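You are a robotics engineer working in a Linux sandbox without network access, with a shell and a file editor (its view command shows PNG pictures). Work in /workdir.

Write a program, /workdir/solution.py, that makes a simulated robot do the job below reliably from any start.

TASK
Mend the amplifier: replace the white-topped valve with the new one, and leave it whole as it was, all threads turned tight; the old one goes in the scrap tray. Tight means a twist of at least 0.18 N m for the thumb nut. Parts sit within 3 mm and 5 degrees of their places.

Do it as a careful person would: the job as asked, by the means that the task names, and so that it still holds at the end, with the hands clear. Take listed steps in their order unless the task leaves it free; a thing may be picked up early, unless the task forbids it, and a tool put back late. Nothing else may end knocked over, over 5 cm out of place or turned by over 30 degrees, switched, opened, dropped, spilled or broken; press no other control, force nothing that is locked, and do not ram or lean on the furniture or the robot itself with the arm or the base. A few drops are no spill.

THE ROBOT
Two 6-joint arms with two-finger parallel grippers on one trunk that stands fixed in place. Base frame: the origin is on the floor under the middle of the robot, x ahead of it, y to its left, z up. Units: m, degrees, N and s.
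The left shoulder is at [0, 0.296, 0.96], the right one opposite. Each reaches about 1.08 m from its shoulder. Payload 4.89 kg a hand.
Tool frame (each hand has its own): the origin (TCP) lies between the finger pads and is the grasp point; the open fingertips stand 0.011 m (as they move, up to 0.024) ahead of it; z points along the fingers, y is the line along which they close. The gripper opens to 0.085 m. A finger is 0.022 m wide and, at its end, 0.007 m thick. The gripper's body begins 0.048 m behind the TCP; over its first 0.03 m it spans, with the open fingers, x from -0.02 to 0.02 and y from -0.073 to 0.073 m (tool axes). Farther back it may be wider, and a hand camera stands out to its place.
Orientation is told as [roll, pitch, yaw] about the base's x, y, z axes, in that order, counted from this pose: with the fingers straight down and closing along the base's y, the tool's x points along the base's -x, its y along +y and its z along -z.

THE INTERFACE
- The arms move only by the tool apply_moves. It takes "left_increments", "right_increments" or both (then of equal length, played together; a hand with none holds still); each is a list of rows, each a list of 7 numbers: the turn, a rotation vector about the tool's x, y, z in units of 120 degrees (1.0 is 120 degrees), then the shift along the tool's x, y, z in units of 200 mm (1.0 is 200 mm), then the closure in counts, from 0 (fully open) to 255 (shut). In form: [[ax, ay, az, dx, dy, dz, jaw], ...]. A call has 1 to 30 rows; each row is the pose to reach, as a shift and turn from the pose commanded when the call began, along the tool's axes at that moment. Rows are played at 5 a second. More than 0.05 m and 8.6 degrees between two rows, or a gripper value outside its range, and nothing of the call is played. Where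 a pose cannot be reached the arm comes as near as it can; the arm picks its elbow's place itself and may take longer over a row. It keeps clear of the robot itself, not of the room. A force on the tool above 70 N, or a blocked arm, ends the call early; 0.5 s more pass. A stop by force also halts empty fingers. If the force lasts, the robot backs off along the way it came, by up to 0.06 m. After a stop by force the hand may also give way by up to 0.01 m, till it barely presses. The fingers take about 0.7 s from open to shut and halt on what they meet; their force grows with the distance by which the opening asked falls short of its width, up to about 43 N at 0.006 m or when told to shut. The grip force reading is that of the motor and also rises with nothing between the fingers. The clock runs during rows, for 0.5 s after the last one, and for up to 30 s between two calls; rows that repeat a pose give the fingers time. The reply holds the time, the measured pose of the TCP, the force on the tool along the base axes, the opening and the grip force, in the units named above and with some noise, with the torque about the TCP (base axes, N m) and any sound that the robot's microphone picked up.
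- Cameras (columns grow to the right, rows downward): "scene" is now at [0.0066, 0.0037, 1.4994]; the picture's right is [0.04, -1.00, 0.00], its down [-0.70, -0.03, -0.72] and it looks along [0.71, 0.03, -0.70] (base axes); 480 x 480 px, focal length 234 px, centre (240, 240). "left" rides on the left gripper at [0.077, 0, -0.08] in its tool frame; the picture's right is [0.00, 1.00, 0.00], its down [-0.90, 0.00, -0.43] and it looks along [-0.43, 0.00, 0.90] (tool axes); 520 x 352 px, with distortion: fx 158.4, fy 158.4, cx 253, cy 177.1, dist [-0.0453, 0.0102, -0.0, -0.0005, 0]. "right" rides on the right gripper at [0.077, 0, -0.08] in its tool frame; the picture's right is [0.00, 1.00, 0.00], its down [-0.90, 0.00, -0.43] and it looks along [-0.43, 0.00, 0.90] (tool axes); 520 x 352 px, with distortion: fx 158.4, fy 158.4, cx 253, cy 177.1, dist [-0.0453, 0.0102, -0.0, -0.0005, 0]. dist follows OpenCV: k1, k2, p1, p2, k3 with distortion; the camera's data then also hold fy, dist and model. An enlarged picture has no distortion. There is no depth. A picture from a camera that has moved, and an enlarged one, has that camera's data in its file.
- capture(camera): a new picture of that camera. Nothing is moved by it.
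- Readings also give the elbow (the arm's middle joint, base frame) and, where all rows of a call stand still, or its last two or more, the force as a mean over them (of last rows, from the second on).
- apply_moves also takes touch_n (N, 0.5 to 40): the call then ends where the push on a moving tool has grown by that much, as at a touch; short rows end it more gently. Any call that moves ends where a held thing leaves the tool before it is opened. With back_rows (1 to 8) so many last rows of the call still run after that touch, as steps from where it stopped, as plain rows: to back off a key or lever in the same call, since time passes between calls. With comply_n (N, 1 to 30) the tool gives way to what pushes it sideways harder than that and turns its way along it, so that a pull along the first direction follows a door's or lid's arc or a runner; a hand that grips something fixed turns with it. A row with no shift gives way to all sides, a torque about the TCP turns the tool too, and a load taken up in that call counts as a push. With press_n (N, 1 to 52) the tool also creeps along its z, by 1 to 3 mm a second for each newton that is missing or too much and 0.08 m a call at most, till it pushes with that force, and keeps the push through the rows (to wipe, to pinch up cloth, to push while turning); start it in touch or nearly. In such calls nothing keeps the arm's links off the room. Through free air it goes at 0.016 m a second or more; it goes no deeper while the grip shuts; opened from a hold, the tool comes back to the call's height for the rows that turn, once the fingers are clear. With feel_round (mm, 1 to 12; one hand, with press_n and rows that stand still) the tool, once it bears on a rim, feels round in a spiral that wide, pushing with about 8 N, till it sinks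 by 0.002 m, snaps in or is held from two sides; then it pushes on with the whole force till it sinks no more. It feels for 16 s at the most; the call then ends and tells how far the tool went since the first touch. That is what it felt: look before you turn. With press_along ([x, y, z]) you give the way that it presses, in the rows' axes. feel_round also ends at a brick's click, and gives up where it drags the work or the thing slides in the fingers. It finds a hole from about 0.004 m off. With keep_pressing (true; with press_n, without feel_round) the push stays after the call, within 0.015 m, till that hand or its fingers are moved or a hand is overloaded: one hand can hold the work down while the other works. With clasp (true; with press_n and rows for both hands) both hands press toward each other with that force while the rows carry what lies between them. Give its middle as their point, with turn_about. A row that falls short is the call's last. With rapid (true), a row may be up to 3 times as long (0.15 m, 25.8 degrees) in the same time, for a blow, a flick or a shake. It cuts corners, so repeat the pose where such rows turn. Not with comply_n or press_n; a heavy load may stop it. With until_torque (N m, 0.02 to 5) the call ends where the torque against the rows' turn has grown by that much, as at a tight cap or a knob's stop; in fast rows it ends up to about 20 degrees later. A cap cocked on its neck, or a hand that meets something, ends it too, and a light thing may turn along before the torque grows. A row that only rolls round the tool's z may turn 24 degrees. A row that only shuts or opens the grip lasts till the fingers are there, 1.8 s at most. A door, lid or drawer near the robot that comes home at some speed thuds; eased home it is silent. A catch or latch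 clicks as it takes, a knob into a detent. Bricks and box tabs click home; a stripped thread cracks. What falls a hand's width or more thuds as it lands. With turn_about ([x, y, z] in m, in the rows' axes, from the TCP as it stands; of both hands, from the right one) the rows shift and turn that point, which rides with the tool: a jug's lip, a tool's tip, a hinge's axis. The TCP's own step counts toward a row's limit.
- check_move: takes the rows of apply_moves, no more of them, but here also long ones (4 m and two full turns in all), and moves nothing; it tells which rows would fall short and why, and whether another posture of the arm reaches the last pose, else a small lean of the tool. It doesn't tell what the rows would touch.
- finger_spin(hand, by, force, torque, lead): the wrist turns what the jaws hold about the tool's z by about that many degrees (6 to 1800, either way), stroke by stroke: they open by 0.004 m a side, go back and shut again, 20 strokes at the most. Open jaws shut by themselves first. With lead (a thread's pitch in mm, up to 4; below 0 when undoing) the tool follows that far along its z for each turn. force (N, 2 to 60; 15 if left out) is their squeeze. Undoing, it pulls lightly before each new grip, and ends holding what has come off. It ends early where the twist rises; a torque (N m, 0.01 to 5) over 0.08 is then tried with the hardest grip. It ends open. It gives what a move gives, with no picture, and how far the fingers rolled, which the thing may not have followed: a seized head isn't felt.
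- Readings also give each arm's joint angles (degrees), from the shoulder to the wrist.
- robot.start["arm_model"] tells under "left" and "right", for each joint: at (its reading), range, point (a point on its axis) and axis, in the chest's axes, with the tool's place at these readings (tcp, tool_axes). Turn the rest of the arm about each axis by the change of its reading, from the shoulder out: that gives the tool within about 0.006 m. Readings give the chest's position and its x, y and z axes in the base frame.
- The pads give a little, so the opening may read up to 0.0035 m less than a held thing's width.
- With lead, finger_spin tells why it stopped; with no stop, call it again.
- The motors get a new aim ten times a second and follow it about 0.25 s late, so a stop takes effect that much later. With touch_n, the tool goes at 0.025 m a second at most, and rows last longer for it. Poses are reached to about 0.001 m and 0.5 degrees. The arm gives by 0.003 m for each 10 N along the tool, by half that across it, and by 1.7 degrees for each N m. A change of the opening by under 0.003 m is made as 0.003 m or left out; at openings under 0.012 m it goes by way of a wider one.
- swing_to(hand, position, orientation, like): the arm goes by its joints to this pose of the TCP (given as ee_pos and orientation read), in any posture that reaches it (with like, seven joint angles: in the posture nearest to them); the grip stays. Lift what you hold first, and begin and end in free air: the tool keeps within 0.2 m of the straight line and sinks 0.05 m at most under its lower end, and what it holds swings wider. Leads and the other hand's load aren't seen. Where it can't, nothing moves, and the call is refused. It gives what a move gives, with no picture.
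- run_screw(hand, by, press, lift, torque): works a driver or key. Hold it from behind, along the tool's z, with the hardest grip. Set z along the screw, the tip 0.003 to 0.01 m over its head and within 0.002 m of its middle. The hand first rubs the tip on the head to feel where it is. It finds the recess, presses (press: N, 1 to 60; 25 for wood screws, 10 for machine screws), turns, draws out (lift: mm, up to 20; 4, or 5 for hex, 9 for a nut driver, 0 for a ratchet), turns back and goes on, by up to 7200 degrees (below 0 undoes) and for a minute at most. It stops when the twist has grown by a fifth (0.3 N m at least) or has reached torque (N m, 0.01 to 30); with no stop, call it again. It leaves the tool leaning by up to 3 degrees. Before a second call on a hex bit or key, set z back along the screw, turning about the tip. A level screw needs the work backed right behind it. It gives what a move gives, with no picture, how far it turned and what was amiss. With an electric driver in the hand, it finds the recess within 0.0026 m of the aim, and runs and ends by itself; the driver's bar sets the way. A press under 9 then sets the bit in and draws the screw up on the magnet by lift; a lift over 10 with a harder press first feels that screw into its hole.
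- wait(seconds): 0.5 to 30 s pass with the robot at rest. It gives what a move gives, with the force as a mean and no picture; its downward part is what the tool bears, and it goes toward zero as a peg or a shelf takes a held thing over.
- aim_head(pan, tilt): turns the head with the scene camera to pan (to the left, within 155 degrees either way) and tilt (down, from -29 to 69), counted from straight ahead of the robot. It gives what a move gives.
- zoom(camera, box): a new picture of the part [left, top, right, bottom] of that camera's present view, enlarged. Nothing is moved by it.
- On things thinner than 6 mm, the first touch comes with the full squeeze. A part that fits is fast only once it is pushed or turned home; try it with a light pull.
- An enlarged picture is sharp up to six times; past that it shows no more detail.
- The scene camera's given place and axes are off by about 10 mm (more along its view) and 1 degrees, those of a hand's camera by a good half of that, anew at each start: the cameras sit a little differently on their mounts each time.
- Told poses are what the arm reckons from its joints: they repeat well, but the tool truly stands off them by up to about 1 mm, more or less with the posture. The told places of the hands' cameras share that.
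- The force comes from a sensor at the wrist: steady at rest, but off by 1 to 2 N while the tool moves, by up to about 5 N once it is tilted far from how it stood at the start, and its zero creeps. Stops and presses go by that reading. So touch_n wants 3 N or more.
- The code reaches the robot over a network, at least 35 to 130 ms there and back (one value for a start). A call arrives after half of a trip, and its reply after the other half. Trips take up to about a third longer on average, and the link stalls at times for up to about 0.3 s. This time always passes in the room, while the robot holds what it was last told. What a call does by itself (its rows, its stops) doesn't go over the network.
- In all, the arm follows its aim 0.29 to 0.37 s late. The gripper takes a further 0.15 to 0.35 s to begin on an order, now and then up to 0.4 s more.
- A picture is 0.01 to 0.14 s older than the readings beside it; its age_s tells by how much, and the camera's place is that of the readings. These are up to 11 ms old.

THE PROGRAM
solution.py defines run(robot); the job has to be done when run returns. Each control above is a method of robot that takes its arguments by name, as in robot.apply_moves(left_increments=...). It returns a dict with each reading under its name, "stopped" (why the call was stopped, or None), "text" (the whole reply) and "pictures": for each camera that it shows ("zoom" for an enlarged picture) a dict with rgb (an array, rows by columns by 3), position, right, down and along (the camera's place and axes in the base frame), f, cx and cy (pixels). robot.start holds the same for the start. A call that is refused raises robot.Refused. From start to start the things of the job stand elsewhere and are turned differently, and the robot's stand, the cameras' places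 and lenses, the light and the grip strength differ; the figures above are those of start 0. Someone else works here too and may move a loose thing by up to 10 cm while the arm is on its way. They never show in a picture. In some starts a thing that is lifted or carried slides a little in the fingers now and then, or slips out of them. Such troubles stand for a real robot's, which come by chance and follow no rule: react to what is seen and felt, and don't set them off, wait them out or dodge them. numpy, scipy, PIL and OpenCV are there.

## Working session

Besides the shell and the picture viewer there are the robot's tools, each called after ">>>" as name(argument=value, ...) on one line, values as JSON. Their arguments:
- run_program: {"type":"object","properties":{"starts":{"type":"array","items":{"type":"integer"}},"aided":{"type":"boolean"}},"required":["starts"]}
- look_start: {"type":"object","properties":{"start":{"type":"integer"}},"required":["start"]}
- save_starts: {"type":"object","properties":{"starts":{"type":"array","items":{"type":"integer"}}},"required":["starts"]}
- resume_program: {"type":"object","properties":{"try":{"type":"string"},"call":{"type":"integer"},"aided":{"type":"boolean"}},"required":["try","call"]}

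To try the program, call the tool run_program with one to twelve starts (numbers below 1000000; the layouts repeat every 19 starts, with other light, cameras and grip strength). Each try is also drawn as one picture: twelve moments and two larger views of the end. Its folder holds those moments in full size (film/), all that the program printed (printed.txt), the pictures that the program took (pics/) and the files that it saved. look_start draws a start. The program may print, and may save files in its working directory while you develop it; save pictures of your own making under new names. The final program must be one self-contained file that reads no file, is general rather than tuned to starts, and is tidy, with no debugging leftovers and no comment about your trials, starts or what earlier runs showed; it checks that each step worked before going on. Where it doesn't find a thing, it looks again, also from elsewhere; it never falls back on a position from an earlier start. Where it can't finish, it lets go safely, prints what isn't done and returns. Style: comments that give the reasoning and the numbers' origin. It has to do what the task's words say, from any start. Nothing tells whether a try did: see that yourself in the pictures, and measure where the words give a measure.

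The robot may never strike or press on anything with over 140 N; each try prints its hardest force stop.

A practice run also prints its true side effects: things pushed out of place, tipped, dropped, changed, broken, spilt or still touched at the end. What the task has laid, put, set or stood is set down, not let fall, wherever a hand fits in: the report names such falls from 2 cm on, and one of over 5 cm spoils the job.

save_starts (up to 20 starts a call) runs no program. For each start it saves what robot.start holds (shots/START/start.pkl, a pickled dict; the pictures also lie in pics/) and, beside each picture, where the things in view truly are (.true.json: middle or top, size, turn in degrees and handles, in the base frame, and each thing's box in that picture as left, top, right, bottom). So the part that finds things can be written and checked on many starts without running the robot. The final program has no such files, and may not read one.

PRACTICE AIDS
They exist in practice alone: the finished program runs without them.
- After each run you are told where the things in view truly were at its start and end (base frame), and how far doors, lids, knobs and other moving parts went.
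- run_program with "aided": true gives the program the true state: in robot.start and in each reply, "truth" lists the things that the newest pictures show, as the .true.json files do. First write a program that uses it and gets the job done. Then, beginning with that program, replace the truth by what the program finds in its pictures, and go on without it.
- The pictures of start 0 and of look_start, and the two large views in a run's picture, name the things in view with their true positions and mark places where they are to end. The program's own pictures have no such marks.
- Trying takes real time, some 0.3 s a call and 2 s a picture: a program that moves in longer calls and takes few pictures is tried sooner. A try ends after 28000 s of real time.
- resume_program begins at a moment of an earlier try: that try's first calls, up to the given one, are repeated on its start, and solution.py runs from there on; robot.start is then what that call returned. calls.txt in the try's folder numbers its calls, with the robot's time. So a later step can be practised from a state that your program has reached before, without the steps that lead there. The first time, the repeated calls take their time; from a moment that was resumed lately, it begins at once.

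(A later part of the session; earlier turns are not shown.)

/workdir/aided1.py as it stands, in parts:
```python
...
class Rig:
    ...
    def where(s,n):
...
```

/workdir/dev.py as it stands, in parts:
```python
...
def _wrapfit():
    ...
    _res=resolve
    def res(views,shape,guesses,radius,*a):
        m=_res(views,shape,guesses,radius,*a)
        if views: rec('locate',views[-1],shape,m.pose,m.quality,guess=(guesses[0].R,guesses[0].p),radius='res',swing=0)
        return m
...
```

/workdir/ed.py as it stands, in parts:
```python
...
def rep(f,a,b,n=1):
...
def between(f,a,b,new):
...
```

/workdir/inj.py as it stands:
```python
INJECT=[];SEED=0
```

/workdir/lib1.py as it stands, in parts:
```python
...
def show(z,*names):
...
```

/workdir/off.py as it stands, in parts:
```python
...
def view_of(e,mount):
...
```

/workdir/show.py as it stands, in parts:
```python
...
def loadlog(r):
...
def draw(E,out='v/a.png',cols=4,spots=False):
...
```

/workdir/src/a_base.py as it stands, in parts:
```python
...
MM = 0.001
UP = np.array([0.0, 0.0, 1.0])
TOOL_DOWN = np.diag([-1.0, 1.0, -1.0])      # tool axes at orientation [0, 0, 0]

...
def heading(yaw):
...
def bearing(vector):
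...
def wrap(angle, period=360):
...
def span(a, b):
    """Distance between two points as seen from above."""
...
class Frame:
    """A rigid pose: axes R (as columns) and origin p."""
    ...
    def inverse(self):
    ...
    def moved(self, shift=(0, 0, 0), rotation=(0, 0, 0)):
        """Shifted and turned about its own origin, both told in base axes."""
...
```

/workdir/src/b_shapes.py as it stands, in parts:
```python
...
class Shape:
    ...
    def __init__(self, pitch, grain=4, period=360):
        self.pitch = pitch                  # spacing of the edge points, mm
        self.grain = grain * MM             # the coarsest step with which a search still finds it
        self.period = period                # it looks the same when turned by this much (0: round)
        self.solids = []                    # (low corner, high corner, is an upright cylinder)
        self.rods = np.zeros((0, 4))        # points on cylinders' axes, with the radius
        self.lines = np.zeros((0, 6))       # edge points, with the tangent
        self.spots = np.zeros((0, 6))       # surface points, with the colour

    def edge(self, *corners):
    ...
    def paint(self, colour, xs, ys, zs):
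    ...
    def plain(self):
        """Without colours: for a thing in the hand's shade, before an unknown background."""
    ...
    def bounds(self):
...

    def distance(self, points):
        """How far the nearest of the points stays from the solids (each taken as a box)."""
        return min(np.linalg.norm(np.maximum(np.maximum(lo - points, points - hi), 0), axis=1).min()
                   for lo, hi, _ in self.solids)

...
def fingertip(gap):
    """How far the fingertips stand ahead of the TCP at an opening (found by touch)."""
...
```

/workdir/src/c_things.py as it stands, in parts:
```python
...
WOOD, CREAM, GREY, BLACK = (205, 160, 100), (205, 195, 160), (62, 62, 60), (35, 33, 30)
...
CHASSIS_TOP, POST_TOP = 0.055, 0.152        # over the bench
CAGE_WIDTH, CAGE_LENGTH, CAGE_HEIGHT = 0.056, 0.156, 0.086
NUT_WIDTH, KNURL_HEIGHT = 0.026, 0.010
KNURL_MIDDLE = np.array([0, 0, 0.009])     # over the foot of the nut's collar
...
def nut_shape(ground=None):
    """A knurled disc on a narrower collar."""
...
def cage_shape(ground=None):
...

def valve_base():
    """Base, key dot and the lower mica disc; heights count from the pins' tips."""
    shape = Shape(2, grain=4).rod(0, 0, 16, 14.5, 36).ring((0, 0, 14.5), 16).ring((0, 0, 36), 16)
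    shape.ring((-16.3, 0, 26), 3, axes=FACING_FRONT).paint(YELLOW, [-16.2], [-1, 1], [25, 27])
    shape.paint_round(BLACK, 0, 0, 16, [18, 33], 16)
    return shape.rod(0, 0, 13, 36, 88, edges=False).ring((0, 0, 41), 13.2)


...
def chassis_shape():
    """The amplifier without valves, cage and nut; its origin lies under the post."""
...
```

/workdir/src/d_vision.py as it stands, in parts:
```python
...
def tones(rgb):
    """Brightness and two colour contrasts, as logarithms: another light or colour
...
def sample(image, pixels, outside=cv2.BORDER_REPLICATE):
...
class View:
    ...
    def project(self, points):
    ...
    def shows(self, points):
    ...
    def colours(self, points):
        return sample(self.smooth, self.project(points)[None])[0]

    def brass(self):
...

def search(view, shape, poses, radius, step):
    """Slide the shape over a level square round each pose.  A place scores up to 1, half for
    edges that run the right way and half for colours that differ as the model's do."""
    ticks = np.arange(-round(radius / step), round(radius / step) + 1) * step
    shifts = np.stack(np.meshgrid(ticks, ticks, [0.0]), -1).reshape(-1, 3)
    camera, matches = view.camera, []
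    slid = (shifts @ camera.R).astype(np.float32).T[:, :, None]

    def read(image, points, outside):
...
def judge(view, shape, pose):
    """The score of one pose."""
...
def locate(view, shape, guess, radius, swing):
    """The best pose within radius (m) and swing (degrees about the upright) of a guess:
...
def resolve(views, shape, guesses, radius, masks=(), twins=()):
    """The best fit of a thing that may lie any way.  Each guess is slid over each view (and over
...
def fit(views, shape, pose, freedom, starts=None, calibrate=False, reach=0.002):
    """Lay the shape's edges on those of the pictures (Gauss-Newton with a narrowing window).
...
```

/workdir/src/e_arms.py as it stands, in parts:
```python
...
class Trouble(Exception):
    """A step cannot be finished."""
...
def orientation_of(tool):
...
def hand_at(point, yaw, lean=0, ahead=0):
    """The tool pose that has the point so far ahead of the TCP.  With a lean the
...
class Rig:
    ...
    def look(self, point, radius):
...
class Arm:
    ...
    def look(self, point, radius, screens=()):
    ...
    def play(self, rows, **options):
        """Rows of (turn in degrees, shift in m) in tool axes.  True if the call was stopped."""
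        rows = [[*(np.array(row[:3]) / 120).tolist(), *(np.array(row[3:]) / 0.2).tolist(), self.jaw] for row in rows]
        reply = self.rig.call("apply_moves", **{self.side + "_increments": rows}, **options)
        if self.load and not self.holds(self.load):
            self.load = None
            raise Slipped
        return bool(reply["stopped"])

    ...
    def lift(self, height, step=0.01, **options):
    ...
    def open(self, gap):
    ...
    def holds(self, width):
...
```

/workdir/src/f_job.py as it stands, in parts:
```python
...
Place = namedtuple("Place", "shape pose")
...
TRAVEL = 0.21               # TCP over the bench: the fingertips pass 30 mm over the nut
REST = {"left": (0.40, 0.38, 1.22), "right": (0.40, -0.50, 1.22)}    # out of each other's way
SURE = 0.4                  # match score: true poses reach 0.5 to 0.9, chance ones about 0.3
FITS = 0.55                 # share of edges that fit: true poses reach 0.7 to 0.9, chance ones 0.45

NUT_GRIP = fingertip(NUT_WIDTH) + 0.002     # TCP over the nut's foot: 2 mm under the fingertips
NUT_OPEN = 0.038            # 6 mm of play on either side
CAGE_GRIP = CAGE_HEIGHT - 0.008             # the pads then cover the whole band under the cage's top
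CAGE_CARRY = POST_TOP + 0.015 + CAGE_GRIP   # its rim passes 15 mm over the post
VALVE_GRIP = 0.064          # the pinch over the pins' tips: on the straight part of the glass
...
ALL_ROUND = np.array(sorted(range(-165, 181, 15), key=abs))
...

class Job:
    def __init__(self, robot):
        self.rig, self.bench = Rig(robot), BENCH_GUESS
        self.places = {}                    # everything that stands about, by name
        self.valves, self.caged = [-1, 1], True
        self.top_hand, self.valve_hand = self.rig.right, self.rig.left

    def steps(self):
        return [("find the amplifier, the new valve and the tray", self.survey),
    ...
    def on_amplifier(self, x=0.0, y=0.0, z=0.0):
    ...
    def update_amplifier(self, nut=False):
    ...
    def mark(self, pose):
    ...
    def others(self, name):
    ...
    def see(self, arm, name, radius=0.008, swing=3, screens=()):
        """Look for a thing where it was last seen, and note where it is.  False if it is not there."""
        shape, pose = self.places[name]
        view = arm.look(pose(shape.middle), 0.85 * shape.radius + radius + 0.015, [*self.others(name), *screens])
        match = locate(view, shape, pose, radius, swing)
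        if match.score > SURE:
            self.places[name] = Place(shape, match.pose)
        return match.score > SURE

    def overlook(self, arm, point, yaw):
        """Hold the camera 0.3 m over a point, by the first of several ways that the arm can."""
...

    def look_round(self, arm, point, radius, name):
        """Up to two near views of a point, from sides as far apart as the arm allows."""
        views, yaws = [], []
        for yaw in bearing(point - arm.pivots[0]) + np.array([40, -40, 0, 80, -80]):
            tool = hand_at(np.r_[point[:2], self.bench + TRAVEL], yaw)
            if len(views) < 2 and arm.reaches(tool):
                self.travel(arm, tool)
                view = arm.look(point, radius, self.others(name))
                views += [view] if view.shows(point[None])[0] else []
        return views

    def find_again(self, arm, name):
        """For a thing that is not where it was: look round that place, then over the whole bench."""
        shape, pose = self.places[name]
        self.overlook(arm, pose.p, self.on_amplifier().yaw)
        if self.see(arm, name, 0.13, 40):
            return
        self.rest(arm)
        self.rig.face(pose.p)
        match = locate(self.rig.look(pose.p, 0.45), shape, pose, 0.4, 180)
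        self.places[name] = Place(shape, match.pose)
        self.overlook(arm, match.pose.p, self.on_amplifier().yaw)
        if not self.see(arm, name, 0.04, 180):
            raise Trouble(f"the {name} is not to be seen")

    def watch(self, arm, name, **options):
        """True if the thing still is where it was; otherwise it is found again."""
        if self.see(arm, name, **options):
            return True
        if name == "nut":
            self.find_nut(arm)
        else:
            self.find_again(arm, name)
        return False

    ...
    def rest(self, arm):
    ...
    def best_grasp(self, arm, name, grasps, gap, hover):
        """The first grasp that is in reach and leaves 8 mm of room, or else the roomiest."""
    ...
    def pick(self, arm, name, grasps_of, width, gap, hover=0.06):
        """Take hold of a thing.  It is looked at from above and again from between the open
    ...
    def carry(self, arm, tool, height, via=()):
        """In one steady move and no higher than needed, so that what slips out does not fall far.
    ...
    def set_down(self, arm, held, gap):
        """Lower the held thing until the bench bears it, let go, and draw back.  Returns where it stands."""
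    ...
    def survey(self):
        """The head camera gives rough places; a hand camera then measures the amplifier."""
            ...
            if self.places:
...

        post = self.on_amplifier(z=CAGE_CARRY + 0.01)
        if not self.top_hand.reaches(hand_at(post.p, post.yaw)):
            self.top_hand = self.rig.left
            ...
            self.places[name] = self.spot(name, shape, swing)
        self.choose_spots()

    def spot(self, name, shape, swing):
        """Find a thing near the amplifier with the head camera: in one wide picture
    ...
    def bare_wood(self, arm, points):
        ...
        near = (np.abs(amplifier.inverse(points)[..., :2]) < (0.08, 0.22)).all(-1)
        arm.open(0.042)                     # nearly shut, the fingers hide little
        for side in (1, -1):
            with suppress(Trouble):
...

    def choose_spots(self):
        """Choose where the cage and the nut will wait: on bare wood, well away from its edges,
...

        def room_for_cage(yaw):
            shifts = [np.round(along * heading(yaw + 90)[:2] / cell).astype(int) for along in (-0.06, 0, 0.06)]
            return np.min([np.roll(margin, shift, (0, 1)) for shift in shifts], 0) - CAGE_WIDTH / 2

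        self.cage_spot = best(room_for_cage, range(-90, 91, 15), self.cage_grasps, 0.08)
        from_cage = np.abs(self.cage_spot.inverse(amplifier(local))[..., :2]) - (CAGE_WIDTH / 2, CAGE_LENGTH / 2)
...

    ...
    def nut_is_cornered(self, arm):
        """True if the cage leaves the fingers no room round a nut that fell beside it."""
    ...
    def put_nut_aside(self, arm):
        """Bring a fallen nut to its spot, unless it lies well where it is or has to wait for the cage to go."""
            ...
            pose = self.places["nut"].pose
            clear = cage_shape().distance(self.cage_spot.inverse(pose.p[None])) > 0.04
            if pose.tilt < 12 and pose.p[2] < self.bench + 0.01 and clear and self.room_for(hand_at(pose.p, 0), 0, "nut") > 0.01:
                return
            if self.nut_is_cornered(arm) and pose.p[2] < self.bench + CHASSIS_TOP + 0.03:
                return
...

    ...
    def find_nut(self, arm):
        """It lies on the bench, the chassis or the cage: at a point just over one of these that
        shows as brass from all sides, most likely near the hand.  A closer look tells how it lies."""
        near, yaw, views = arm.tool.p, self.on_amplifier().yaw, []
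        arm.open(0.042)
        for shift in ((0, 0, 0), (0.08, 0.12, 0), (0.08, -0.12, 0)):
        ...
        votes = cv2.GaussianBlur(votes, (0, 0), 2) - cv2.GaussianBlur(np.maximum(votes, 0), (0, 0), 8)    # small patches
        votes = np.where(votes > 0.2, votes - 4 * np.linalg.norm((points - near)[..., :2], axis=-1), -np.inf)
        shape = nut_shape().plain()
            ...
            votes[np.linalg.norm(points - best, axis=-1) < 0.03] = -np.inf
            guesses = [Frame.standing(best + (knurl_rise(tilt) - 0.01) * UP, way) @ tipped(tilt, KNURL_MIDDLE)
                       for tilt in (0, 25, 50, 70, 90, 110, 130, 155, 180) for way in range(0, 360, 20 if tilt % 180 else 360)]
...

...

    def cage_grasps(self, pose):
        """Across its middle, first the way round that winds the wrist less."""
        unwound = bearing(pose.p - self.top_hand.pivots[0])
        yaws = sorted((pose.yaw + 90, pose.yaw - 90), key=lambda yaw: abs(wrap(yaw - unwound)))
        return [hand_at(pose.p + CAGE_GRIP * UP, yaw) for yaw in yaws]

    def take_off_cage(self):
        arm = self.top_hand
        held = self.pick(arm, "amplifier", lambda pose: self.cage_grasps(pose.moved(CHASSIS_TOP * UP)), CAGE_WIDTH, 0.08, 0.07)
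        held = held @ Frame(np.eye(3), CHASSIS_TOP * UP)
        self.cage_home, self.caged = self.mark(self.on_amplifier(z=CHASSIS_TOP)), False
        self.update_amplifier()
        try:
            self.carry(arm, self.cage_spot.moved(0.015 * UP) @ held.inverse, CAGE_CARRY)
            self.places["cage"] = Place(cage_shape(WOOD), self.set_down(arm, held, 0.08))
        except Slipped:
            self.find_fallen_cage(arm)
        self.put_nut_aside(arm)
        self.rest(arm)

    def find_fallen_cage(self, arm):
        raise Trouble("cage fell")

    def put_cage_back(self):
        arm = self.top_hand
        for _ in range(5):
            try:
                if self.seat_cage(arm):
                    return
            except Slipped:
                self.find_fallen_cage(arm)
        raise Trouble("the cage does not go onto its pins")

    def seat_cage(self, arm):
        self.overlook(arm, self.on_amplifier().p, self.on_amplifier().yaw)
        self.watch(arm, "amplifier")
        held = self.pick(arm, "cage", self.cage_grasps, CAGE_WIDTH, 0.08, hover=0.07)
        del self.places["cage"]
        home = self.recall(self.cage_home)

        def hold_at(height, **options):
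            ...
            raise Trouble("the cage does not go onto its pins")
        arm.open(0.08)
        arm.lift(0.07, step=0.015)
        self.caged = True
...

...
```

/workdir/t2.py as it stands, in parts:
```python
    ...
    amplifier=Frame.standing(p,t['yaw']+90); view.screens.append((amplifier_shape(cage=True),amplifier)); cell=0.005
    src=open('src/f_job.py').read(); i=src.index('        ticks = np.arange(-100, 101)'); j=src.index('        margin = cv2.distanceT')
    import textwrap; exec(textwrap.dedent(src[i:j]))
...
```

```bash
cd /workdir && cat > p1.py <<'E'
from ed import *
rep('c_things.py','''NUT_WIDTH, KNURL_HEIGHT''','''BAR_PITCH, BAR_WIDTH, BARS_MIDDLE = 0.01433, 0.003, 0.036      # the grids in its long walls
NUT_WIDTH, KNURL_HEIGHT''')
rep('c_things.py','''def valve_base():''','''def fallen_cage_shape():
    """With the grids, which show when it lies on its side and tell its top from its rim."""
    shape = cage_shape().plain()
    shape.period = 360
    for x in (-28, 28):
        shape.edge((x, -76, 10), (x, 76, 10)).edge((x, -76, 62), (x, 76, 62))
        for y in (np.arange(10) - 4.5) * BAR_PITCH / MM:
            shape.edge((x, y - 1.5, 10), (x, y - 1.5, 22)).edge((x, y + 1.5, 10), (x, y + 1.5, 22))
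            shape.edge((x, y - 1.5, 50), (x, y - 1.5, 62)).edge((x, y + 1.5, 50), (x, y + 1.5, 62))
    return shape


def valve_base():''')
rep('b_shapes.py','''    def distance(self, points):''','''    def resting(self, point, yaw, roll=0, pitch=0):
        """The pose, turned by these degrees, with the middle over a point and the lowest corner level with it."""
        axes = Rotation.from_euler("yxz", (roll, pitch, yaw), degrees=True).as_matrix()
        rise = np.abs(axes[2]) @ (self.bounds[1] - self.middle)
        return Frame(axes, point + rise * UP - axes @ self.middle)

    def distance(self, points):''')
f='f_job.py'
rep(f,'''    def look_round(self, arm, point, radius, name):''','''    def look_round(self, arm, point, radius, name, height=TRAVEL):''')
rep(f,'''            tool = hand_at(np.r_[point[:2], self.bench + TRAVEL], yaw)
            if len(views)''','''            tool = hand_at(np.r_[point[:2], self.bench + height], yaw)
            if len(views)''')
between(f,'''            clear = cage_shape().distance(self.cage_spot''','''            if self.nut_is_cornered(arm) and pose''','''            clear = cage_shape().distance(self.cage_spot.inverse(pose.p[None])) > NUT_WIDTH
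            if pose.tilt < 12 and pose.p[2] < self.bench + 0.01 and clear:
                return
''')
rep(f,'''        def room_for_cage(yaw):
            shifts = [np.round(along * heading(yaw + 90)[:2] / cell).astype(int) for along in (-0.06, 0, 0.06)]
''','''        def room_for_cage(yaw):             # 5 cm more towards the robot: if it topples, it must not go off the bench
            shifts = [along * heading(yaw + 90) + front * heading(-amplifier.yaw) for along in (-0.06, 0, 0.06) for front in (0, 0.05)]
            shifts = np.round(np.array(shifts)[:, :2] / cell).astype(int)
''')
between(f,'''    def cage_grasps(self, pose):''','''    def seat_cage(self, arm):''','''    def cage_grasps(self, pose):
        """From the face that is uppermost, first the way round that winds the wrist less.  A cage that
        has to be turned by 90 degrees is taken with a lean of 30 towards the face that is to come up."""
        face, goal = cage_faces(pose)
        if face[0]:                         # too tall to span: the fingertips go between the bars, 2 mm deep
            closing, point, ahead = (0, 1, 0), face * CAGE_WIDTH / 2 + BARS_MIDDLE * UP, fingertip(BARS_OPEN) - 0.002
        else:
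            closing, point, ahead = (1, 0, 0), (face * (0, CAGE_LENGTH, CAGE_HEIGHT) + CAGE_HEIGHT * UP) / 2, CAGE_GRIP - CAGE_HEIGHT
        along = -face if face @ goal else -face * np.cos(np.pi / 6) - goal / 2
        axes = [np.c_[np.cross(y, along), y, along] for y in (np.array(closing), -np.array(closing))]
        tools = [pose @ Frame(R, point - ahead * along) for R in axes if R[:, 0] @ goal > -0.1]    # the camera ends on top
        unwound = bearing(pose.p - self.top_hand.pivots[0])
        return sorted(tools, key=lambda tool: abs(wrap(orientation_of(tool)[2] - unwound)))

    def take_off_cage(self):
        arm = self.top_hand
        held = self.pick(arm, "amplifier", lambda pose: self.cage_grasps(pose.moved(CHASSIS_TOP * UP)), CAGE_WIDTH, CAGE_OPEN, 0.07)
        self.cage_home, self.caged = self.mark(self.on_amplifier(z=CHASSIS_TOP)), False
        self.update_amplifier()
        try:
            self.park_cage(arm, held @ Frame(np.eye(3), CHASSIS_TOP * UP), CAGE_OPEN)
        except Slipped:
            self.find_cage(arm)
        self.put_cage_aside(arm)
        self.put_nut_aside(arm)
        self.rest(arm)

    def put_cage_aside(self, arm):
        """Stand a fallen cage on its spot."""
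        for _ in range(6):
            pose = self.places["cage"].pose
            if pose.tilt < 4 and pose.p[2] < self.bench + 0.005 and span(pose.p, self.cage_spot.p) < 0.05:
                return
            width, gap = (BAR_PITCH + BAR_WIDTH, BARS_OPEN) if cage_faces(pose)[0][0] else (CAGE_WIDTH, CAGE_OPEN)
            try:
                self.park_cage(arm, self.pick(arm, "cage", self.cage_grasps, width, gap, 0.07), gap)
            except Slipped:
                self.find_cage(arm)
        raise Trouble("the cage cannot be stood aside")

    def park_cage(self, arm, held, gap):
        """Stand the held cage on its spot, turned as little from the plan as the arm allows.
        One that is upside down is first stood on its end."""
        start, shape = arm.tool @ held, fallen_cage_shape()
        pitch = 90 * cage_faces(start)[1][1]
        yaws = self.cage_spot.yaw + np.array(sorted(ALL_ROUND, key=lambda yaw: abs(wrap(yaw, 180))))
        tools = [shape.resting(self.cage_spot.p + 0.015 * UP, yaw, 0, pitch) @ held.inverse for yaw in yaws]
        tool = self.best_grasp(arm, "cage", tools, gap, 0.06)
        ends = self.on_amplifier().inverse([start.p, tool.p])[:, 1]
        clear = ends.prod() > 0 and abs(ends).min() > 0.2       # both beyond the same end of the chassis
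        self.carry(arm, tool, tool.p[2] - self.bench + 0.05 if clear else CAGE_CARRY)
        self.places["cage"] = Place(cage_shape(WOOD), self.set_down(arm, held, gap))
        if start.tilt > 10:
            self.find_cage(arm)

    def find_cage(self, arm):
        """It has fallen near the hand.  A wide view is searched for it upright and on its side;
        two closer ones then tell how it really lies, since it may also lean on something."""
        shape, near, yaw = fallen_cage_shape(), np.r_[arm.tool.p[:2], self.bench], self.on_amplifier().yaw
        arm.open(0.042)
        for shift in ((0, 0, 0), (0.08, 0.12, 0), (0.08, -0.12, 0)):
            with suppress(Trouble):
                self.overlook(arm, near + shift, yaw)
            view = arm.look(near + shift, 0.25, self.others("cage"))
            guesses = [shape.resting(near + shift + level * UP, 0, roll) for level in (0, CHASSIS_TOP) for roll in (0, 90)]
            point = max((locate(view, shape, guess, 0.2, 180) for guess in guesses), key=lambda match: match.score).pose(shape.middle)
            on_chassis = chassis_shape().distance(self.on_amplifier().inverse(point[None])) < 0.08
            guesses = [shape.resting(np.r_[point[:2], self.bench + level], way, *tilts)
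                       for level in (0, CHASSIS_TOP, 0.1)[:1 + 2 * on_chassis] for way in range(0, 360, 12)
                       for tilts in ((0, 0), (25, 0), (50, 0), (70, 0), (90, 0), (115, 0), (180, 0), (0, 25), (0, 50), (0, 90), (90, 25), (90, -25))]
            twin = Frame(TOOL_DOWN, CAGE_HEIGHT * UP)
            found = resolve(self.look_round(arm, point, 0.14, "cage", 0.26), shape, guesses, 0.05, twins=[twin])
            if found.quality > FITS:
                self.places["cage"] = Place(shape, found.pose)
                return
        raise Trouble("the cage is not to be seen")

    def put_cage_back(self):
        arm = self.top_hand
        for _ in range(6):
            try:
                if self.seat_cage(arm):
                    return
            except Slipped:
                self.find_cage(arm)
                if self.places["cage"].pose.tilt > 20:
                    self.put_cage_aside(arm)
        raise Trouble("the cage does not go onto its pins")

''')
rep(f,'''self.cage_grasps, CAGE_WIDTH, 0.08, hover=0.07)''','''self.cage_grasps, CAGE_WIDTH, CAGE_OPEN, 0.07)''')
rep(f,'''        arm.open(0.08)
        arm.lift(0.07''','''        arm.open(CAGE_OPEN)
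        arm.lift(0.07''')
rep(f,'''self.cage_grasps, 0.08)''','''self.cage_grasps, CAGE_OPEN)''')
rep(f,'''CAGE_CARRY = POST''','''CAGE_OPEN, BARS_OPEN = 0.08, 0.0205         # openings round the whole cage, and round two of its bars
CAGE_CARRY = POST''')
rep(f,'''class Job:''','''def cage_faces(pose):
    """The cage's face that is uppermost and the one to be brought up next, as directions in its frame."""
    up = pose.R[2]
    face = np.sign(up) * (np.abs(up) == np.abs(up).max())
    return face, np.array([0, np.copysign(1, up[1]), 0]) if face[2] < 0 else UP


class Job:''')
E
python3 p1.py && python3 build.py && cat > t1.py <<'E'
exec(open('show.py').read().split("if __name__")[0])
L=loadlog('031_start3')
P=[e for e in L if e['kind']=='pic']
mount=np.array([-0.0003,-0.0032,0.014,0.002,-0.002,-0.002])
V=[view_of(e,mount) for e in P]
shape=fallen_cage_shape(); near=np.array([0.647,-0.339,0.85])
t=time.time()
for level in(0,0.055):
  for roll in(0,90):
    m=locate(V[0],shape,shape.resting(near+level*UP,0,roll),0.2,180); print(level,roll,m.score,m.pose(shape.middle),time.time()-t)
point=np.array([0.58,-0.36,0.85])
guesses=[shape.resting(point,way,*tl) for way in range(0,360,12) for tl in ((0, 0), (25, 0), (50, 0), (70, 0), (90, 0), (115, 0), (180, 0), (0, 25), (0, 50), (0, 90), (90, 25), (90, -25))]
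f=resolve(V[1:3],shape,guesses,0.05,twins=[Frame(TOOL_DOWN,CAGE_HEIGHT*UP)]); print(f.quality,f.support,f.pose(shape.middle),f.pose.R,time.time()-t)
g=fit(V[1:3],shape,f.pose@Frame(TOOL_DOWN,CAGE_HEIGHT*UP),(0.002,5),reach=0.0008); print(g.quality,g.support,[judge(v,shape,f.pose) for v in V])
E
python3 t1.py
```

```text
1650 lines
unused [] []
0 0 0.10014843940734863 [ 0.555  -0.3545  0.8912] 0.9613268375396729
0 90 0.2703685760498047 [ 0.5733 -0.3772  0.8779] 1.9452908039093018
0.055 0 0.011827230453491211 [ 0.5494 -0.3468  0.9485] 3.0698418617248535
0.055 90 0.032696664333343506 [ 0.5655 -0.3486  0.9332] 4.183144807815552
0.8021764092233742 287.7281263354967 [ 0.5698 -0.3487  0.878 ] [[-0.0047  0.1216 -0.9926]
 [-0.003  -0.9926 -0.1216]
 [-1.      0.0024  0.0051]] 8.294326543807983
0.5374219690750202 60.233736692688865 [0.42340365052223206, 0.4021618068218231, 0.45178934931755066, 0.4586981236934662]
```

```bash
cd /workdir && cat > t1.py <<'E'
exec(open('show.py').read().split("if __name__")[0])
L=loadlog('031_start3')
P=[e for e in L if e['kind']=='pic']
mount=np.array([-0.0003,-0.0032,0.014,0.002,-0.002,-0.002])
V=[view_of(e,mount) for e in P]; T=[np.array([0.5698,-0.3487,0.878])]*4
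L=loadlog('034_start3'); P=[e for e in L if e['kind']=='pic'][:3]; V+=[view_of(e,mount) for e in P]; T+=[np.array([0.649,-0.42,0.878])]*3
near=np.array([0.62,-0.339,0.85])
def a():
    s=cage_shape().plain(); s.period=360; return s
def b():
    s=fallen_cage_shape(); s.grain=0.005; return s
def c():
    s=fallen_cage_shape()
    for side in(-1,1):
        s.paint(GREY,[28*side],np.linspace(-70,70,6),[5,68,80]).paint(GREY,[-15,15],[78*side],[15,45,75]).paint(GREY,[22*side],np.linspace(-70,70,6),[86])
        s.paint(WOOD,[28],[92*side],[10,43,76]).paint(WOOD,[28],np.linspace(-70,70,6),[43+57*side])
    return s
for name,mk in(('plain',a),('fine',b),('col',c)):
  shape=mk(); t=time.time()
  for v,tr in zip(V,T):
    m=[locate(v,shape,shape.resting(near+level*UP,0,roll),0.2,180) for level,roll in((0,90),(0,0),(0.055,90))]
    print(name,[(round(x.score,2),int(span(x.pose(shape.middle),tr)*1000)) for x in m])
  print(time.time()-t)
E
python3 t1.py
```

```text
plain [(0.54, 0), (0.07, 18), (0.16, 91)]
plain [(0.42, 0), (0.06, 5), (0.27, 40)]
plain [(0.53, 0), (0.13, 11), (0.2, 37)]
plain [(0.47, 0), (0.15, 22), (0.22, 29)]
plain [(0.59, 0), (0.18, 8), (0.23, 51)]
plain [(0.64, 0), (0.3, 30), (0.35, 50)]
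plain [(0.59, 0), (0.16, 28), (0.28, 51)]
23.159226894378662
fine [(0.43, 0), (0.08, 23), (0.02, 28)]
fine [(0.41, 0), (0.0, 28), (0.09, 4)]
fine [(0.45, 0), (0.02, 14), (0.0, 51)]
fine [(0.48, 0), (0.14, 22), (0.04, 42)]
fine [(0.45, 0), (0.25, 15), (0.01, 131)]
fine [(0.61, 1), (0.37, 16), (0.13, 2)]
fine [(0.53, 1), (0.25, 15), (0.06, 88)]
81.19477963447571
col [(0.51, 270), (0.48, 16), (0.56, 217)]
col [(0.55, 0), (0.4, 10), (0.2, 181)]
col [(0.68, 0), (0.39, 24), (0.19, 39)]
col [(0.54, 0), (0.41, 22), (0.43, 4)]
col [(0.69, 0), (0.46, 20), (0.49, 238)]
col [(0.77, 1), (0.51, 239), (0.31, 139)]
col [(0.73, 1), (0.36, 23), (0.28, 189)]
24.14192819595337
```

```bash
cd /workdir && cat > p1.py <<'E'
from ed import *
between('c_things.py','''def fallen_cage_shape():''','''def valve_base():''','''def fallen_cage_shape():
    """With the borders of the grids, which show when it lies on its side and tell its top from its rim."""
    shape = cage_shape().plain()
    shape.period = 360
    for x in (-28, 28):
        shape.edge((x, -76, 10), (x, 76, 10)).edge((x, -76, 62), (x, 76, 62))
    return shape


''')
E
python3 p1.py; cat >> t1.py <<'E'
E
python3 - <<'E'
s=open('/workdir/t1.py').read().split('def a():')[0]
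s+='''
shape=fallen_cage_shape()
for v,tr in zip(V,T):
    m=[locate(v,shape,shape.resting(near+level*UP,0,roll),0.2,180) for level,roll in((0,90),(0,0),(0.055,90))]
    print([(round(x.score,2),int(span(x.pose(shape.middle),tr)*1000)) for x in m])
for vs,tr in((V[1:3],T[0]),(V[5:7],T[5])):
  point=np.r_[tr[:2]+0.02,0.85]
  guesses=[shape.resting(point,way,*tl) for way in range(0,360,12) for tl in ((0, 0), (25, 0), (50, 0), (70, 0), (90, 0), (115, 0), (180, 0), (0, 25), (0, 50), (0, 90), (90, 25), (90, -25))]
  f=resolve(vs,shape,guesses,0.05,twins=[Frame(TOOL_DOWN,CAGE_HEIGHT*UP)]); print(f.quality,f.support,f.pose(shape.middle),f.pose.R[:,2])
  g=fit(vs,shape,f.pose@Frame(TOOL_DOWN,CAGE_HEIGHT*UP),(0.002,5),reach=0.0008); print(g.quality,g.support)
'''
exec(s)
E
```

```text
[(0.38, 0), (0.08, 25), (0.08, 23)]
[(0.38, 0), (0.02, 5), (0.22, 37)]
[(0.46, 0), (0.04, 18), (0.22, 40)]
[(0.42, 0), (0.14, 22), (0.17, 83)]
[(0.47, 0), (0.24, 15), (0.2, 5)]
[(0.56, 0), (0.35, 16), (0.14, 2)]
[(0.51, 0), (0.2, 41), (0.22, 2)]
0.7998924511779891 201.88794432969968 [ 0.5698 -0.3485  0.8781] [-0.9926 -0.1215  0.0041]
0.607773824921681 70.84044738983476
0.8447678287524539 247.5194286277885 [ 0.6497 -0.4201  0.8773] [-0.0057  1.     -0.0027]
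0.6546316934535057 128.50870348880153
```

```bash
cd /workdir && cat > p1.py <<'E'
from ed import *
f='f_job.py'
rep('b_shapes.py','''        self.solids = []                    # (low''','''        self.sure = SURE                    # the match score from which it counts as seen
        self.solids = []                    # (low''')
rep('a_base.py','''TOOL_DOWN = np''','''SURE = 0.4                                  # match score: true poses reach 0.5 to 0.9, chance ones about 0.3
FITS = 0.55                                 # share of edges that fit: 0.7 to 0.9 if true, 0.45 by chance
TOOL_DOWN = np''')
between(f,'''SURE = 0.4  ''','''
NUT_GRIP =''','')
rep('c_things.py','''    shape.period = 360
''','''    shape.period, shape.sure = 360, 0.3     # many of its edges are dark on dark
''')
rep(f,'''        if match.score > SURE:
            self.places[name] = Place(shape, match.pose)
        return match.score > SURE''','''        if match.score > shape.sure:
            self.places[name] = Place(shape, match.pose)
        return match.score > shape.sure''')
rep(f,'''        if name == "nut":
            self.find_nut(arm)
        else:''','''        if name == "nut":
            self.find_nut(arm)
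        elif name == "cage":
            self.find_cage(arm)
        else:''')
between(f,'''    def find_cage(self, arm):''','''    def put_cage_back(self):''','''    def find_cage(self, arm):
        """It is near the hand.  A wide view is searched for it upright and on its side; two
        closer ones then tell how it really lies, since it may also lean on something."""
        shape, near, yaw = fallen_cage_shape(), np.r_[arm.tool.p[:2], self.bench], self.on_amplifier().yaw
        tilts = [(roll, 0) for roll in (0, 25, 50, 70, 90, 115, 180)] + [(0, 25), (0, 50), (0, 90), (90, 25), (90, -25)]
        arm.open(0.042)
        for centre in near + np.array([(0, 0, 0), (0.08, 0.15, 0), (0.08, -0.15, 0)]):
            with suppress(Trouble):
                self.overlook(arm, centre, yaw)
            view = arm.look(centre, 0.25, self.others("cage"))
            matches = [locate(view, shape, shape.resting(centre + level * UP, 0, roll), 0.2, 180)
                       for level in (0, CHASSIS_TOP) for roll in (0, 90)]
            point = max(matches, key=lambda match: match.score).pose(shape.middle)
            levels = (0, CHASSIS_TOP, 0.1) if span(point, self.on_amplifier().p) < 0.18 else (0,)
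            guesses = [shape.resting(np.r_[point[:2], self.bench + level], way, *tilt)
                       for level in levels for way in range(0, 360, 12) for tilt in tilts]
            views = self.look_round(arm, point, 0.14, "cage", 0.26)
            found = resolve(views, shape, guesses, 0.05, twins=[Frame(TOOL_DOWN, CAGE_HEIGHT * UP)])
            if found.quality > FITS + 0.1:  # a box has many poses that fit in part
                upright = found.pose.tilt < 4 and found.pose.p[2] < self.bench + 0.005
                standing = Frame.standing(np.r_[found.pose.p[:2], self.bench], found.pose.yaw)
                self.places["cage"] = Place(cage_shape(WOOD), standing) if upright else Place(shape, found.pose)
                return
        raise Trouble("the cage is not to be seen")

''')
E
python3 p1.py && echo "INJECT=['park_cage'];SEED=0" > inj.py && python3 build.py inj.py dev.py
```

```text
1746 lines
```

>>> run_program(starts=[28,24], aided=true)

```text
start 28: the program ran to its end; ended at 168 s after 84 calls; force stops 0; side effects: none; picture: runs/035_start28/film.png
truly, at the start (base frame, m): guitar amplifier middle [0.696, -0.061, 0.926], turned -73.0 degrees; valve cage middle [0.676, -0.067, 0.948], turned -73.0 degrees; brown output valve middle [0.689, -0.108, 0.934], turned -73.0 degrees; new valve middle [0.632, 0.154, 0.904], turned -106.0 degrees; thumb nut middle [0.676, -0.067, 0.998], turned -73.0 degrees; white-topped valve middle [0.664, -0.026, 0.937], turned -73.0 degrees; scrap top [0.728, 0.298, 0.854], turned -109.0 degrees; valve holder middle [0.632, 0.154, 0.861], turned -106.0 degrees; scrap tray middle [0.728, 0.298, 0.865], turned -109.0 degrees
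truly, at the end (base frame, m): guitar amplifier middle [0.696, -0.061, 0.926], turned -73.0 degrees; valve cage middle [0.77, -0.413, 0.895], turned 112.0 degrees; brown output valve middle [0.689, -0.108, 0.934], turned -73.0 degrees; new valve middle [0.632, 0.154, 0.904], turned -106.0 degrees; thumb nut middle [0.616, -0.273, 0.857], turned 176.0 degrees; white-topped valve middle [0.664, -0.026, 0.937], turned -73.0 degrees; scrap top [0.728, 0.298, 0.854], turned -109.0 degrees; guitar pick middle [0.859, -0.175, 0.857], turned -70.0 degrees; guitar pick middle [0.889, -0.206, 0.857], turned -30.0 degrees; guitar tuner middle [0.9, -0.08, 0.865], turned -90.0 degrees; electric guitar middle [1.026, -0.229, 0.883], turned -90.0 degrees
truly, parts that move: tuner power key slides from 0 (shut) to 2 (open) mm: -0 at the start, -0 to -0 on the way, -0 at the end; low e string tuning key turns from -3600 (shut) to 1080 (open) degrees: 0 at the start, 0 to 0 on the way, 0 at the end; a string tuning key turns from -3600 (shut) to 1080 (open) degrees: 0 at the start, 0 to 0 on the way, 0 at the end; d string tuning key turns from -3600 (shut) to 1080 (open) degrees: 0 at the start, 0 to 0 on the way, 0 at the end
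INJECT park_cage 11 of 26
CRASH TypeError("_wrapfit.<locals>.res() got an unexpected keyword argument 'twins'") ['run:1648', 'g:1735', 'take_off_cage:1449', 'g:1735', 'find_cage:1499']
time 167.9

start 24: the program ran to its end; ended at 192 s after 89 calls; force stops 0; side effects: none; picture: runs/035_start24/film.png
truly, at the start (base frame, m): guitar amplifier middle [0.651, -0.058, 0.926], turned -77.0 degrees; valve cage middle [0.63, -0.063, 0.948], turned -77.0 degrees; brown output valve middle [0.64, -0.105, 0.934], turned -77.0 degrees; new valve middle [0.601, 0.135, 0.904], turned -114.0 degrees; thumb nut middle [0.63, -0.063, 0.998], turned -77.0 degrees; white-topped valve middle [0.62, -0.021, 0.937], turned -77.0 degrees; scrap top [0.623, 0.297, 0.854], turned -71.0 degrees
truly, at the end (base frame, m): guitar amplifier middle [0.651, -0.058, 0.926], turned -77.0 degrees; valve cage middle [0.654, -0.346, 0.893], turned -77.0 degrees; brown output valve middle [0.64, -0.105, 0.934], turned -77.0 degrees; new valve middle [0.601, 0.135, 0.904], turned -114.0 degrees; thumb nut middle [0.568, -0.324, 0.857], turned 126.0 degrees; white-topped valve middle [0.62, -0.021, 0.937], turned -77.0 degrees; scrap top [0.623, 0.297, 0.854], turned -71.0 degrees; guitar pick middle [0.809, -0.275, 0.857], turned -70.0 degrees; guitar pick middle [0.839, -0.306, 0.857], turned -30.0 degrees; tuner power key middle [0.836, -0.215, 0.875], slid to -0.0 (shut 0.0, open 0.002); guitar tuner middle [0.85, -0.18, 0.865], turned -90.0 degrees; scrap tray middle [0.623, 0.297, 0.865], turned -71.0 degrees; electric guitar middle [0.976, -0.329, 0.883], turned -90.0 degrees
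truly, parts that move: tuner power key slides from 0 (shut) to 2 (open) mm: -0 at the start, -0 to -0 on the way, -0 at the end; low e string tuning key turns from -3600 (shut) to 1080 (open) degrees: 0 at the start, 0 to 0 on the way, 0 at the end; a string tuning key turns from -3600 (shut) to 1080 (open) degrees: 0 at the start, 0 to 0 on the way, 0 at the end; d string tuning key turns from -3600 (shut) to 1080 (open) degrees: 0 at the start, 0 to 0 on the way, 0 at the end
INJECT park_cage 24 of 26
180.0 take_off_cage/find_cage ['stopped in row 1 (right hand): the held thing left the tool; the commanded ']
CRASH TypeError("_wrapfit.<locals>.res() got an unexpected keyword argument 'twins'") ['run:1648', 'g:1735', 'take_off_cage:1449', 'g:1735', 'find_cage:1499']
time 192.1
```

```bash
cd /workdir && sed -i 's/def res(views,shape,guesses,radius,\*a):/def res(views,shape,guesses,radius,*a,**k):/; s/m=_res(views,shape,guesses,radius,\*a)/m=_res(views,shape,guesses,radius,*a,**k)/' dev.py && for r in 035_start28 035_start24; do python3 show.py $r see | tail -8 | cut -c1-200; done; python3 - <<'E'
exec(open('/workdir/show.py').read().split("if __name__")[0])
E=[]
for r in('035_start28','035_start24'):
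    L=loadlog(r); E+=[e for e in L if e['kind']=='pic'][-3:]
    print([e['stopped'] for e in L if e['kind']=='move' and e['stopped']][-1])
draw(E,cols=3)
E
```

```text
90 146.7 NOTE STATE 73 take_off_cage
94 152.3 take_off_cage/pick/watch/see LOC r r0.015 s=0.80 d[-0.3 -0.3 0.0] -0.0 tilt0.0 guitar a err[0.5 0.5 1.4] 0.1 tt0
98 156.6 take_off_cage/pick/see LOC r r0.008 s=0.78 d[-0.2 0.4 0.3] -0.0 tilt0.0 guitar a err[0.3 0.9 1.7] 0.1 tt0
101 164.0 NOTE STATE 81 find_cage
105 167.9 take_off_cage/find_cage LOC r r0.2 s=0.34 d[187.4 -131.1 0.0] 5.4 tilt0.0 valve ca err[127.4 6.0 -45.6] 163.4 tt178
106 167.9 take_off_cage/find_cage LOC r r0.2 s=0.22 d[173.5 -138.8 0.0] 2.9 tilt90.0 valve ca err[70.5 -1.7 -17.6] 160.9 tt178
107 167.9 take_off_cage/find_cage LOC r r0.2 s=0.30 d[169.4 -127.7 0.0] 9.8 tilt0.0 valve ca err[109.4 9.4 9.4] 167.8 tt178
108 167.9 take_off_cage/find_cage LOC r r0.2 s=0.21 d[53.8 -145.2 1.2] 180.0 tilt90.0 valve ca err[-49.2 -8.1 38.5] -22.0 tt178
90 155.7 NOTE STATE 73 take_off_cage
94 161.4 take_off_cage/pick/watch/see LOC r r0.015 s=0.81 d[-0.3 0.1 0.2] -0.0 tilt0.0 guitar a err[-0.2 -0.1 1.1] -0.2 tt0
98 166.1 take_off_cage/pick/see LOC r r0.008 s=0.76 d[0.3 0.4 0.6] -0.3 tilt0.0 guitar a err[0.0 0.3 1.7] -0.5 tt0
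102 177.6 NOTE STATE 82 find_cage
106 183.8 take_off_cage/find_cage LOC r r0.2 s=0.53 d[-18.0 -5.7 0.4] -167.6 tilt0.0 valve ca err[0.2 0.6 0.3] 179.4 tt0
107 183.8 take_off_cage/find_cage LOC r r0.2 s=0.45 d[189.3 -141.0 -0.0] -134.1 tilt90.0 valve ca err[164.5 -134.7 27.9] -147.1 tt0
108 183.8 take_off_cage/find_cage LOC r r0.2 s=0.21 d[97.9 -136.3 0.7] -179.0 tilt0.0 valve ca err[116.1 -130.0 55.6] 168.0 tt0
109 183.8 take_off_cage/find_cage LOC r r0.2 s=0.31 d[150.5 -142.9 0.1] -93.4 tilt90.0 valve ca err[125.7 -136.6 83.0] -106.4 tt0
stopped in row 9 (right hand): the force on the tool changed by as much as was asked; the commanded pose now lies on the row's line, as far along as the tool got
stopped in row 1 (right hand): the held thing left the tool; the commanded pose is now the measured one
```

View /workdir/v/a.png

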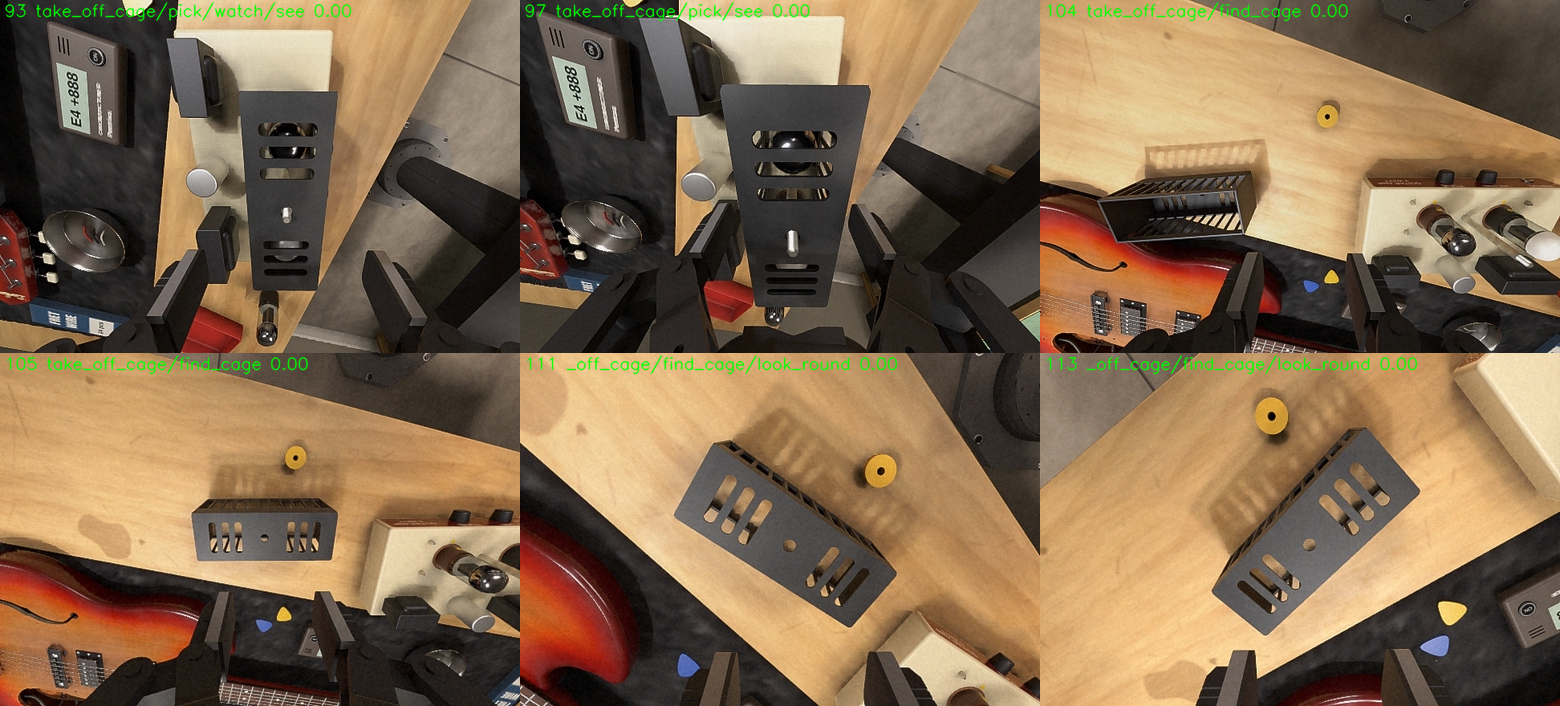

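```bash
cd /workdir && cat > p1.py <<'E'
from ed import *
f='f_job.py'
rep('e_arms.py','''        if self.load and not self.holds(self.load):''','''        if self.load and (not self.holds(self.load) or "left the tool" in str(reply["stopped"])):''')
rep('d_vision.py','''        return sample(self.smooth, self.project(points)[None])[0]
''','''        return sample(self.smooth, np.atleast_3d(self.project(points).T).T).reshape(points.shape)
''') if 0 else None
rep('d_vision.py','''def search(view, shape, poses, radius, step):''','''def peaks(points, votes, apart, most=6):
    """The points with the most votes (over zero), best first and so far apart."""
    points, votes, best = points.reshape(-1, 3), votes.ravel(), []
    while len(best) < most and votes.max() > 0:
        best.append(points[votes.argmax()])
        votes = votes * (np.linalg.norm(points - best[-1], axis=1) > apart)
    return best


def search(view, shape, poses, radius, step):''')
between(f,'''        votes = np.where(votes > 0.2, votes - 4''','''            guesses = [Frame.standing(best''','''        votes = (votes > 0.2) * (votes + 3 - 4 * np.linalg.norm((points - near)[..., :2], axis=-1))
        shape = nut_shape().plain()
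        for best in peaks(points, votes, 0.03):
''')
rep(f,'''        post = self.on_amplifier(z=CAGE_CARRY + 0.01)
''','''        self.first_look = self.look_over_bench()
        post = self.on_amplifier(z=CAGE_CARRY + 0.01)
''')
rep(f,'''        self.choose_spots()
''','''        self.first_look.screens = list(self.places.values())
        self.choose_spots()
''')
rep(f,'''    def find_again(self, arm, name):''','''    def look_over_bench(self):
        self.rig.face(self.on_amplifier().p)
        return self.rig.look(self.on_amplifier().p, 0.55)

    def changes(self, arm, name, size):
        """Where something of about this size now lies that was not there in the head's first look."""
        self.rest(arm)
        views, ticks = (self.first_look, self.look_over_bench()), np.arange(-0.6, 0.6, 0.004)
        views[1].screens = self.others(name)
        points = self.on_amplifier()(np.stack(np.meshgrid(ticks, ticks, [size / 2]), -1)[:, :, 0])
        before, now = (tones(sample(view.smooth, view.project(points))) for view in views)
        changed = np.linalg.norm(now - before - np.median(now - before, (0, 1)), axis=-1) > 0.4    # grain gives 0.1
        for view in views:
            changed &= view.shows(points.reshape(-1, 3)).reshape(changed.shape)
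        return peaks(points, cv2.GaussianBlur(changed.astype(float), (0, 0), size / 0.008) - 0.15, 1.5 * size, 4)

    def find_again(self, arm, name):''')
between(f,'''    def find_cage(self, arm):''','''            levels = (0, CHASSIS_TOP, 0.1)''','''    def find_cage(self, arm):
        """It is on the amplifier, or where the bench has changed.  Two near views tell how it lies."""
        shape, near = fallen_cage_shape(), arm.tool.p
        tilts = [(roll, 0) for roll in (0, 25, 50, 70, 90, 115, 180)] + [(0, 25), (0, 50), (0, 90), (90, 25), (90, -25)]
        arm.open(0.042)
        arm.lift(0.05)
        points = self.changes(arm, "cage", 0.08)
        points.insert(len(points) * (span(near, self.on_amplifier().p) > 0.05), self.on_amplifier(z=0.1).p)
        for point in points:
''')
E
python3 p1.py && echo "INJECT=['park_cage'];SEED=0" > inj.py && python3 build.py inj.py dev.py
```

```text
1765 lines
```

```bash
cd /workdir && cat > p1.py <<'E'
from ed import *
f='f_job.py'
rep(f,'''        arm.open(0.042)
        arm.lift(0.05)
        points = self.changes(arm, "cage", 0.08)
''','''        points = self.changes(arm, "cage", 0.08)
        arm.open(SLIM)
''')
rep(f,'''        arm.open(0.042)                     # nearly shut, the fingers hide little
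''','''        arm.open(SLIM)
''')
rep(f,'''self.on_amplifier().yaw, []
        arm.open(0.042)''','''self.on_amplifier().yaw, []
        arm.open(SLIM)''')
rep(f,'''REST = {''','''SLIM = 0.042                # an opening at which the fingers hide little from their camera
REST = {''')
E
python3 p1.py && python3 build.py inj.py dev.py
```

```text
1765 lines
```

>>> run_program(starts=[28], aided=true)

```text
start 28: the program ran to its end; ended at 239 s after 133 calls; force stops 0; side effects: none; picture: runs/036_start28/film.png
truly, at the start (base frame, m): guitar amplifier middle [0.696, -0.061, 0.926], turned -73.0 degrees; valve cage middle [0.676, -0.067, 0.948], turned -73.0 degrees; brown output valve middle [0.689, -0.108, 0.934], turned -73.0 degrees; new valve middle [0.632, 0.154, 0.904], turned -106.0 degrees; thumb nut middle [0.676, -0.067, 0.998], turned -73.0 degrees; white-topped valve middle [0.664, -0.026, 0.937], turned -73.0 degrees; scrap top [0.728, 0.298, 0.854], turned -109.0 degrees; valve holder middle [0.632, 0.154, 0.861], turned -106.0 degrees; scrap tray middle [0.728, 0.298, 0.865], turned -109.0 degrees
truly, at the end (base frame, m): guitar amplifier middle [0.696, -0.061, 0.926], turned -73.0 degrees; valve cage middle [0.571, -0.325, 0.893], turned -29.0 degrees; brown output valve middle [0.689, -0.108, 0.934], turned -73.0 degrees; new valve middle [0.632, 0.154, 0.904], turned -106.0 degrees; thumb nut middle [0.597, -0.251, 0.857], turned -146.0 degrees; white-topped valve middle [0.664, -0.026, 0.937], turned -73.0 degrees; scrap top [0.728, 0.298, 0.854], turned -109.0 degrees; guitar pick middle [0.859, -0.175, 0.857], turned -70.0 degrees; guitar pick middle [0.889, -0.206, 0.857], turned -30.0 degrees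; guitar tuner middle [0.9, -0.08, 0.865], turned -90.0 degrees; electric guitar middle [1.026, -0.229, 0.883], turned -90.0 degrees
truly, parts that move: a string tuning key turns from -3600 (shut) to 1080 (open) degrees: 0 at the start, 0 to 0 on the way, 0 at the end; tuner power key slides from 0 (shut) to 2 (open) mm: -0 at the start, -0 to -0 on the way, -0 at the end; low e string tuning key turns from -3600 (shut) to 1080 (open) degrees: 0 at the start, 0 to 0 on the way, 0 at the end; d string tuning key turns from -3600 (shut) to 1080 (open) degrees: 0 at the start, 0 to 0 on the way, 0 at the end
INJECT park_cage 12 of 27
170.0 take_off_cage/park_cage/carry ['heard: thud']
Stopped, because the cage could not be gripped. Not done: take off the cage; put the white-topped valve in the tray; fit the new valve; put the cage back; put the nut back and tighten it.
time 239.2
```

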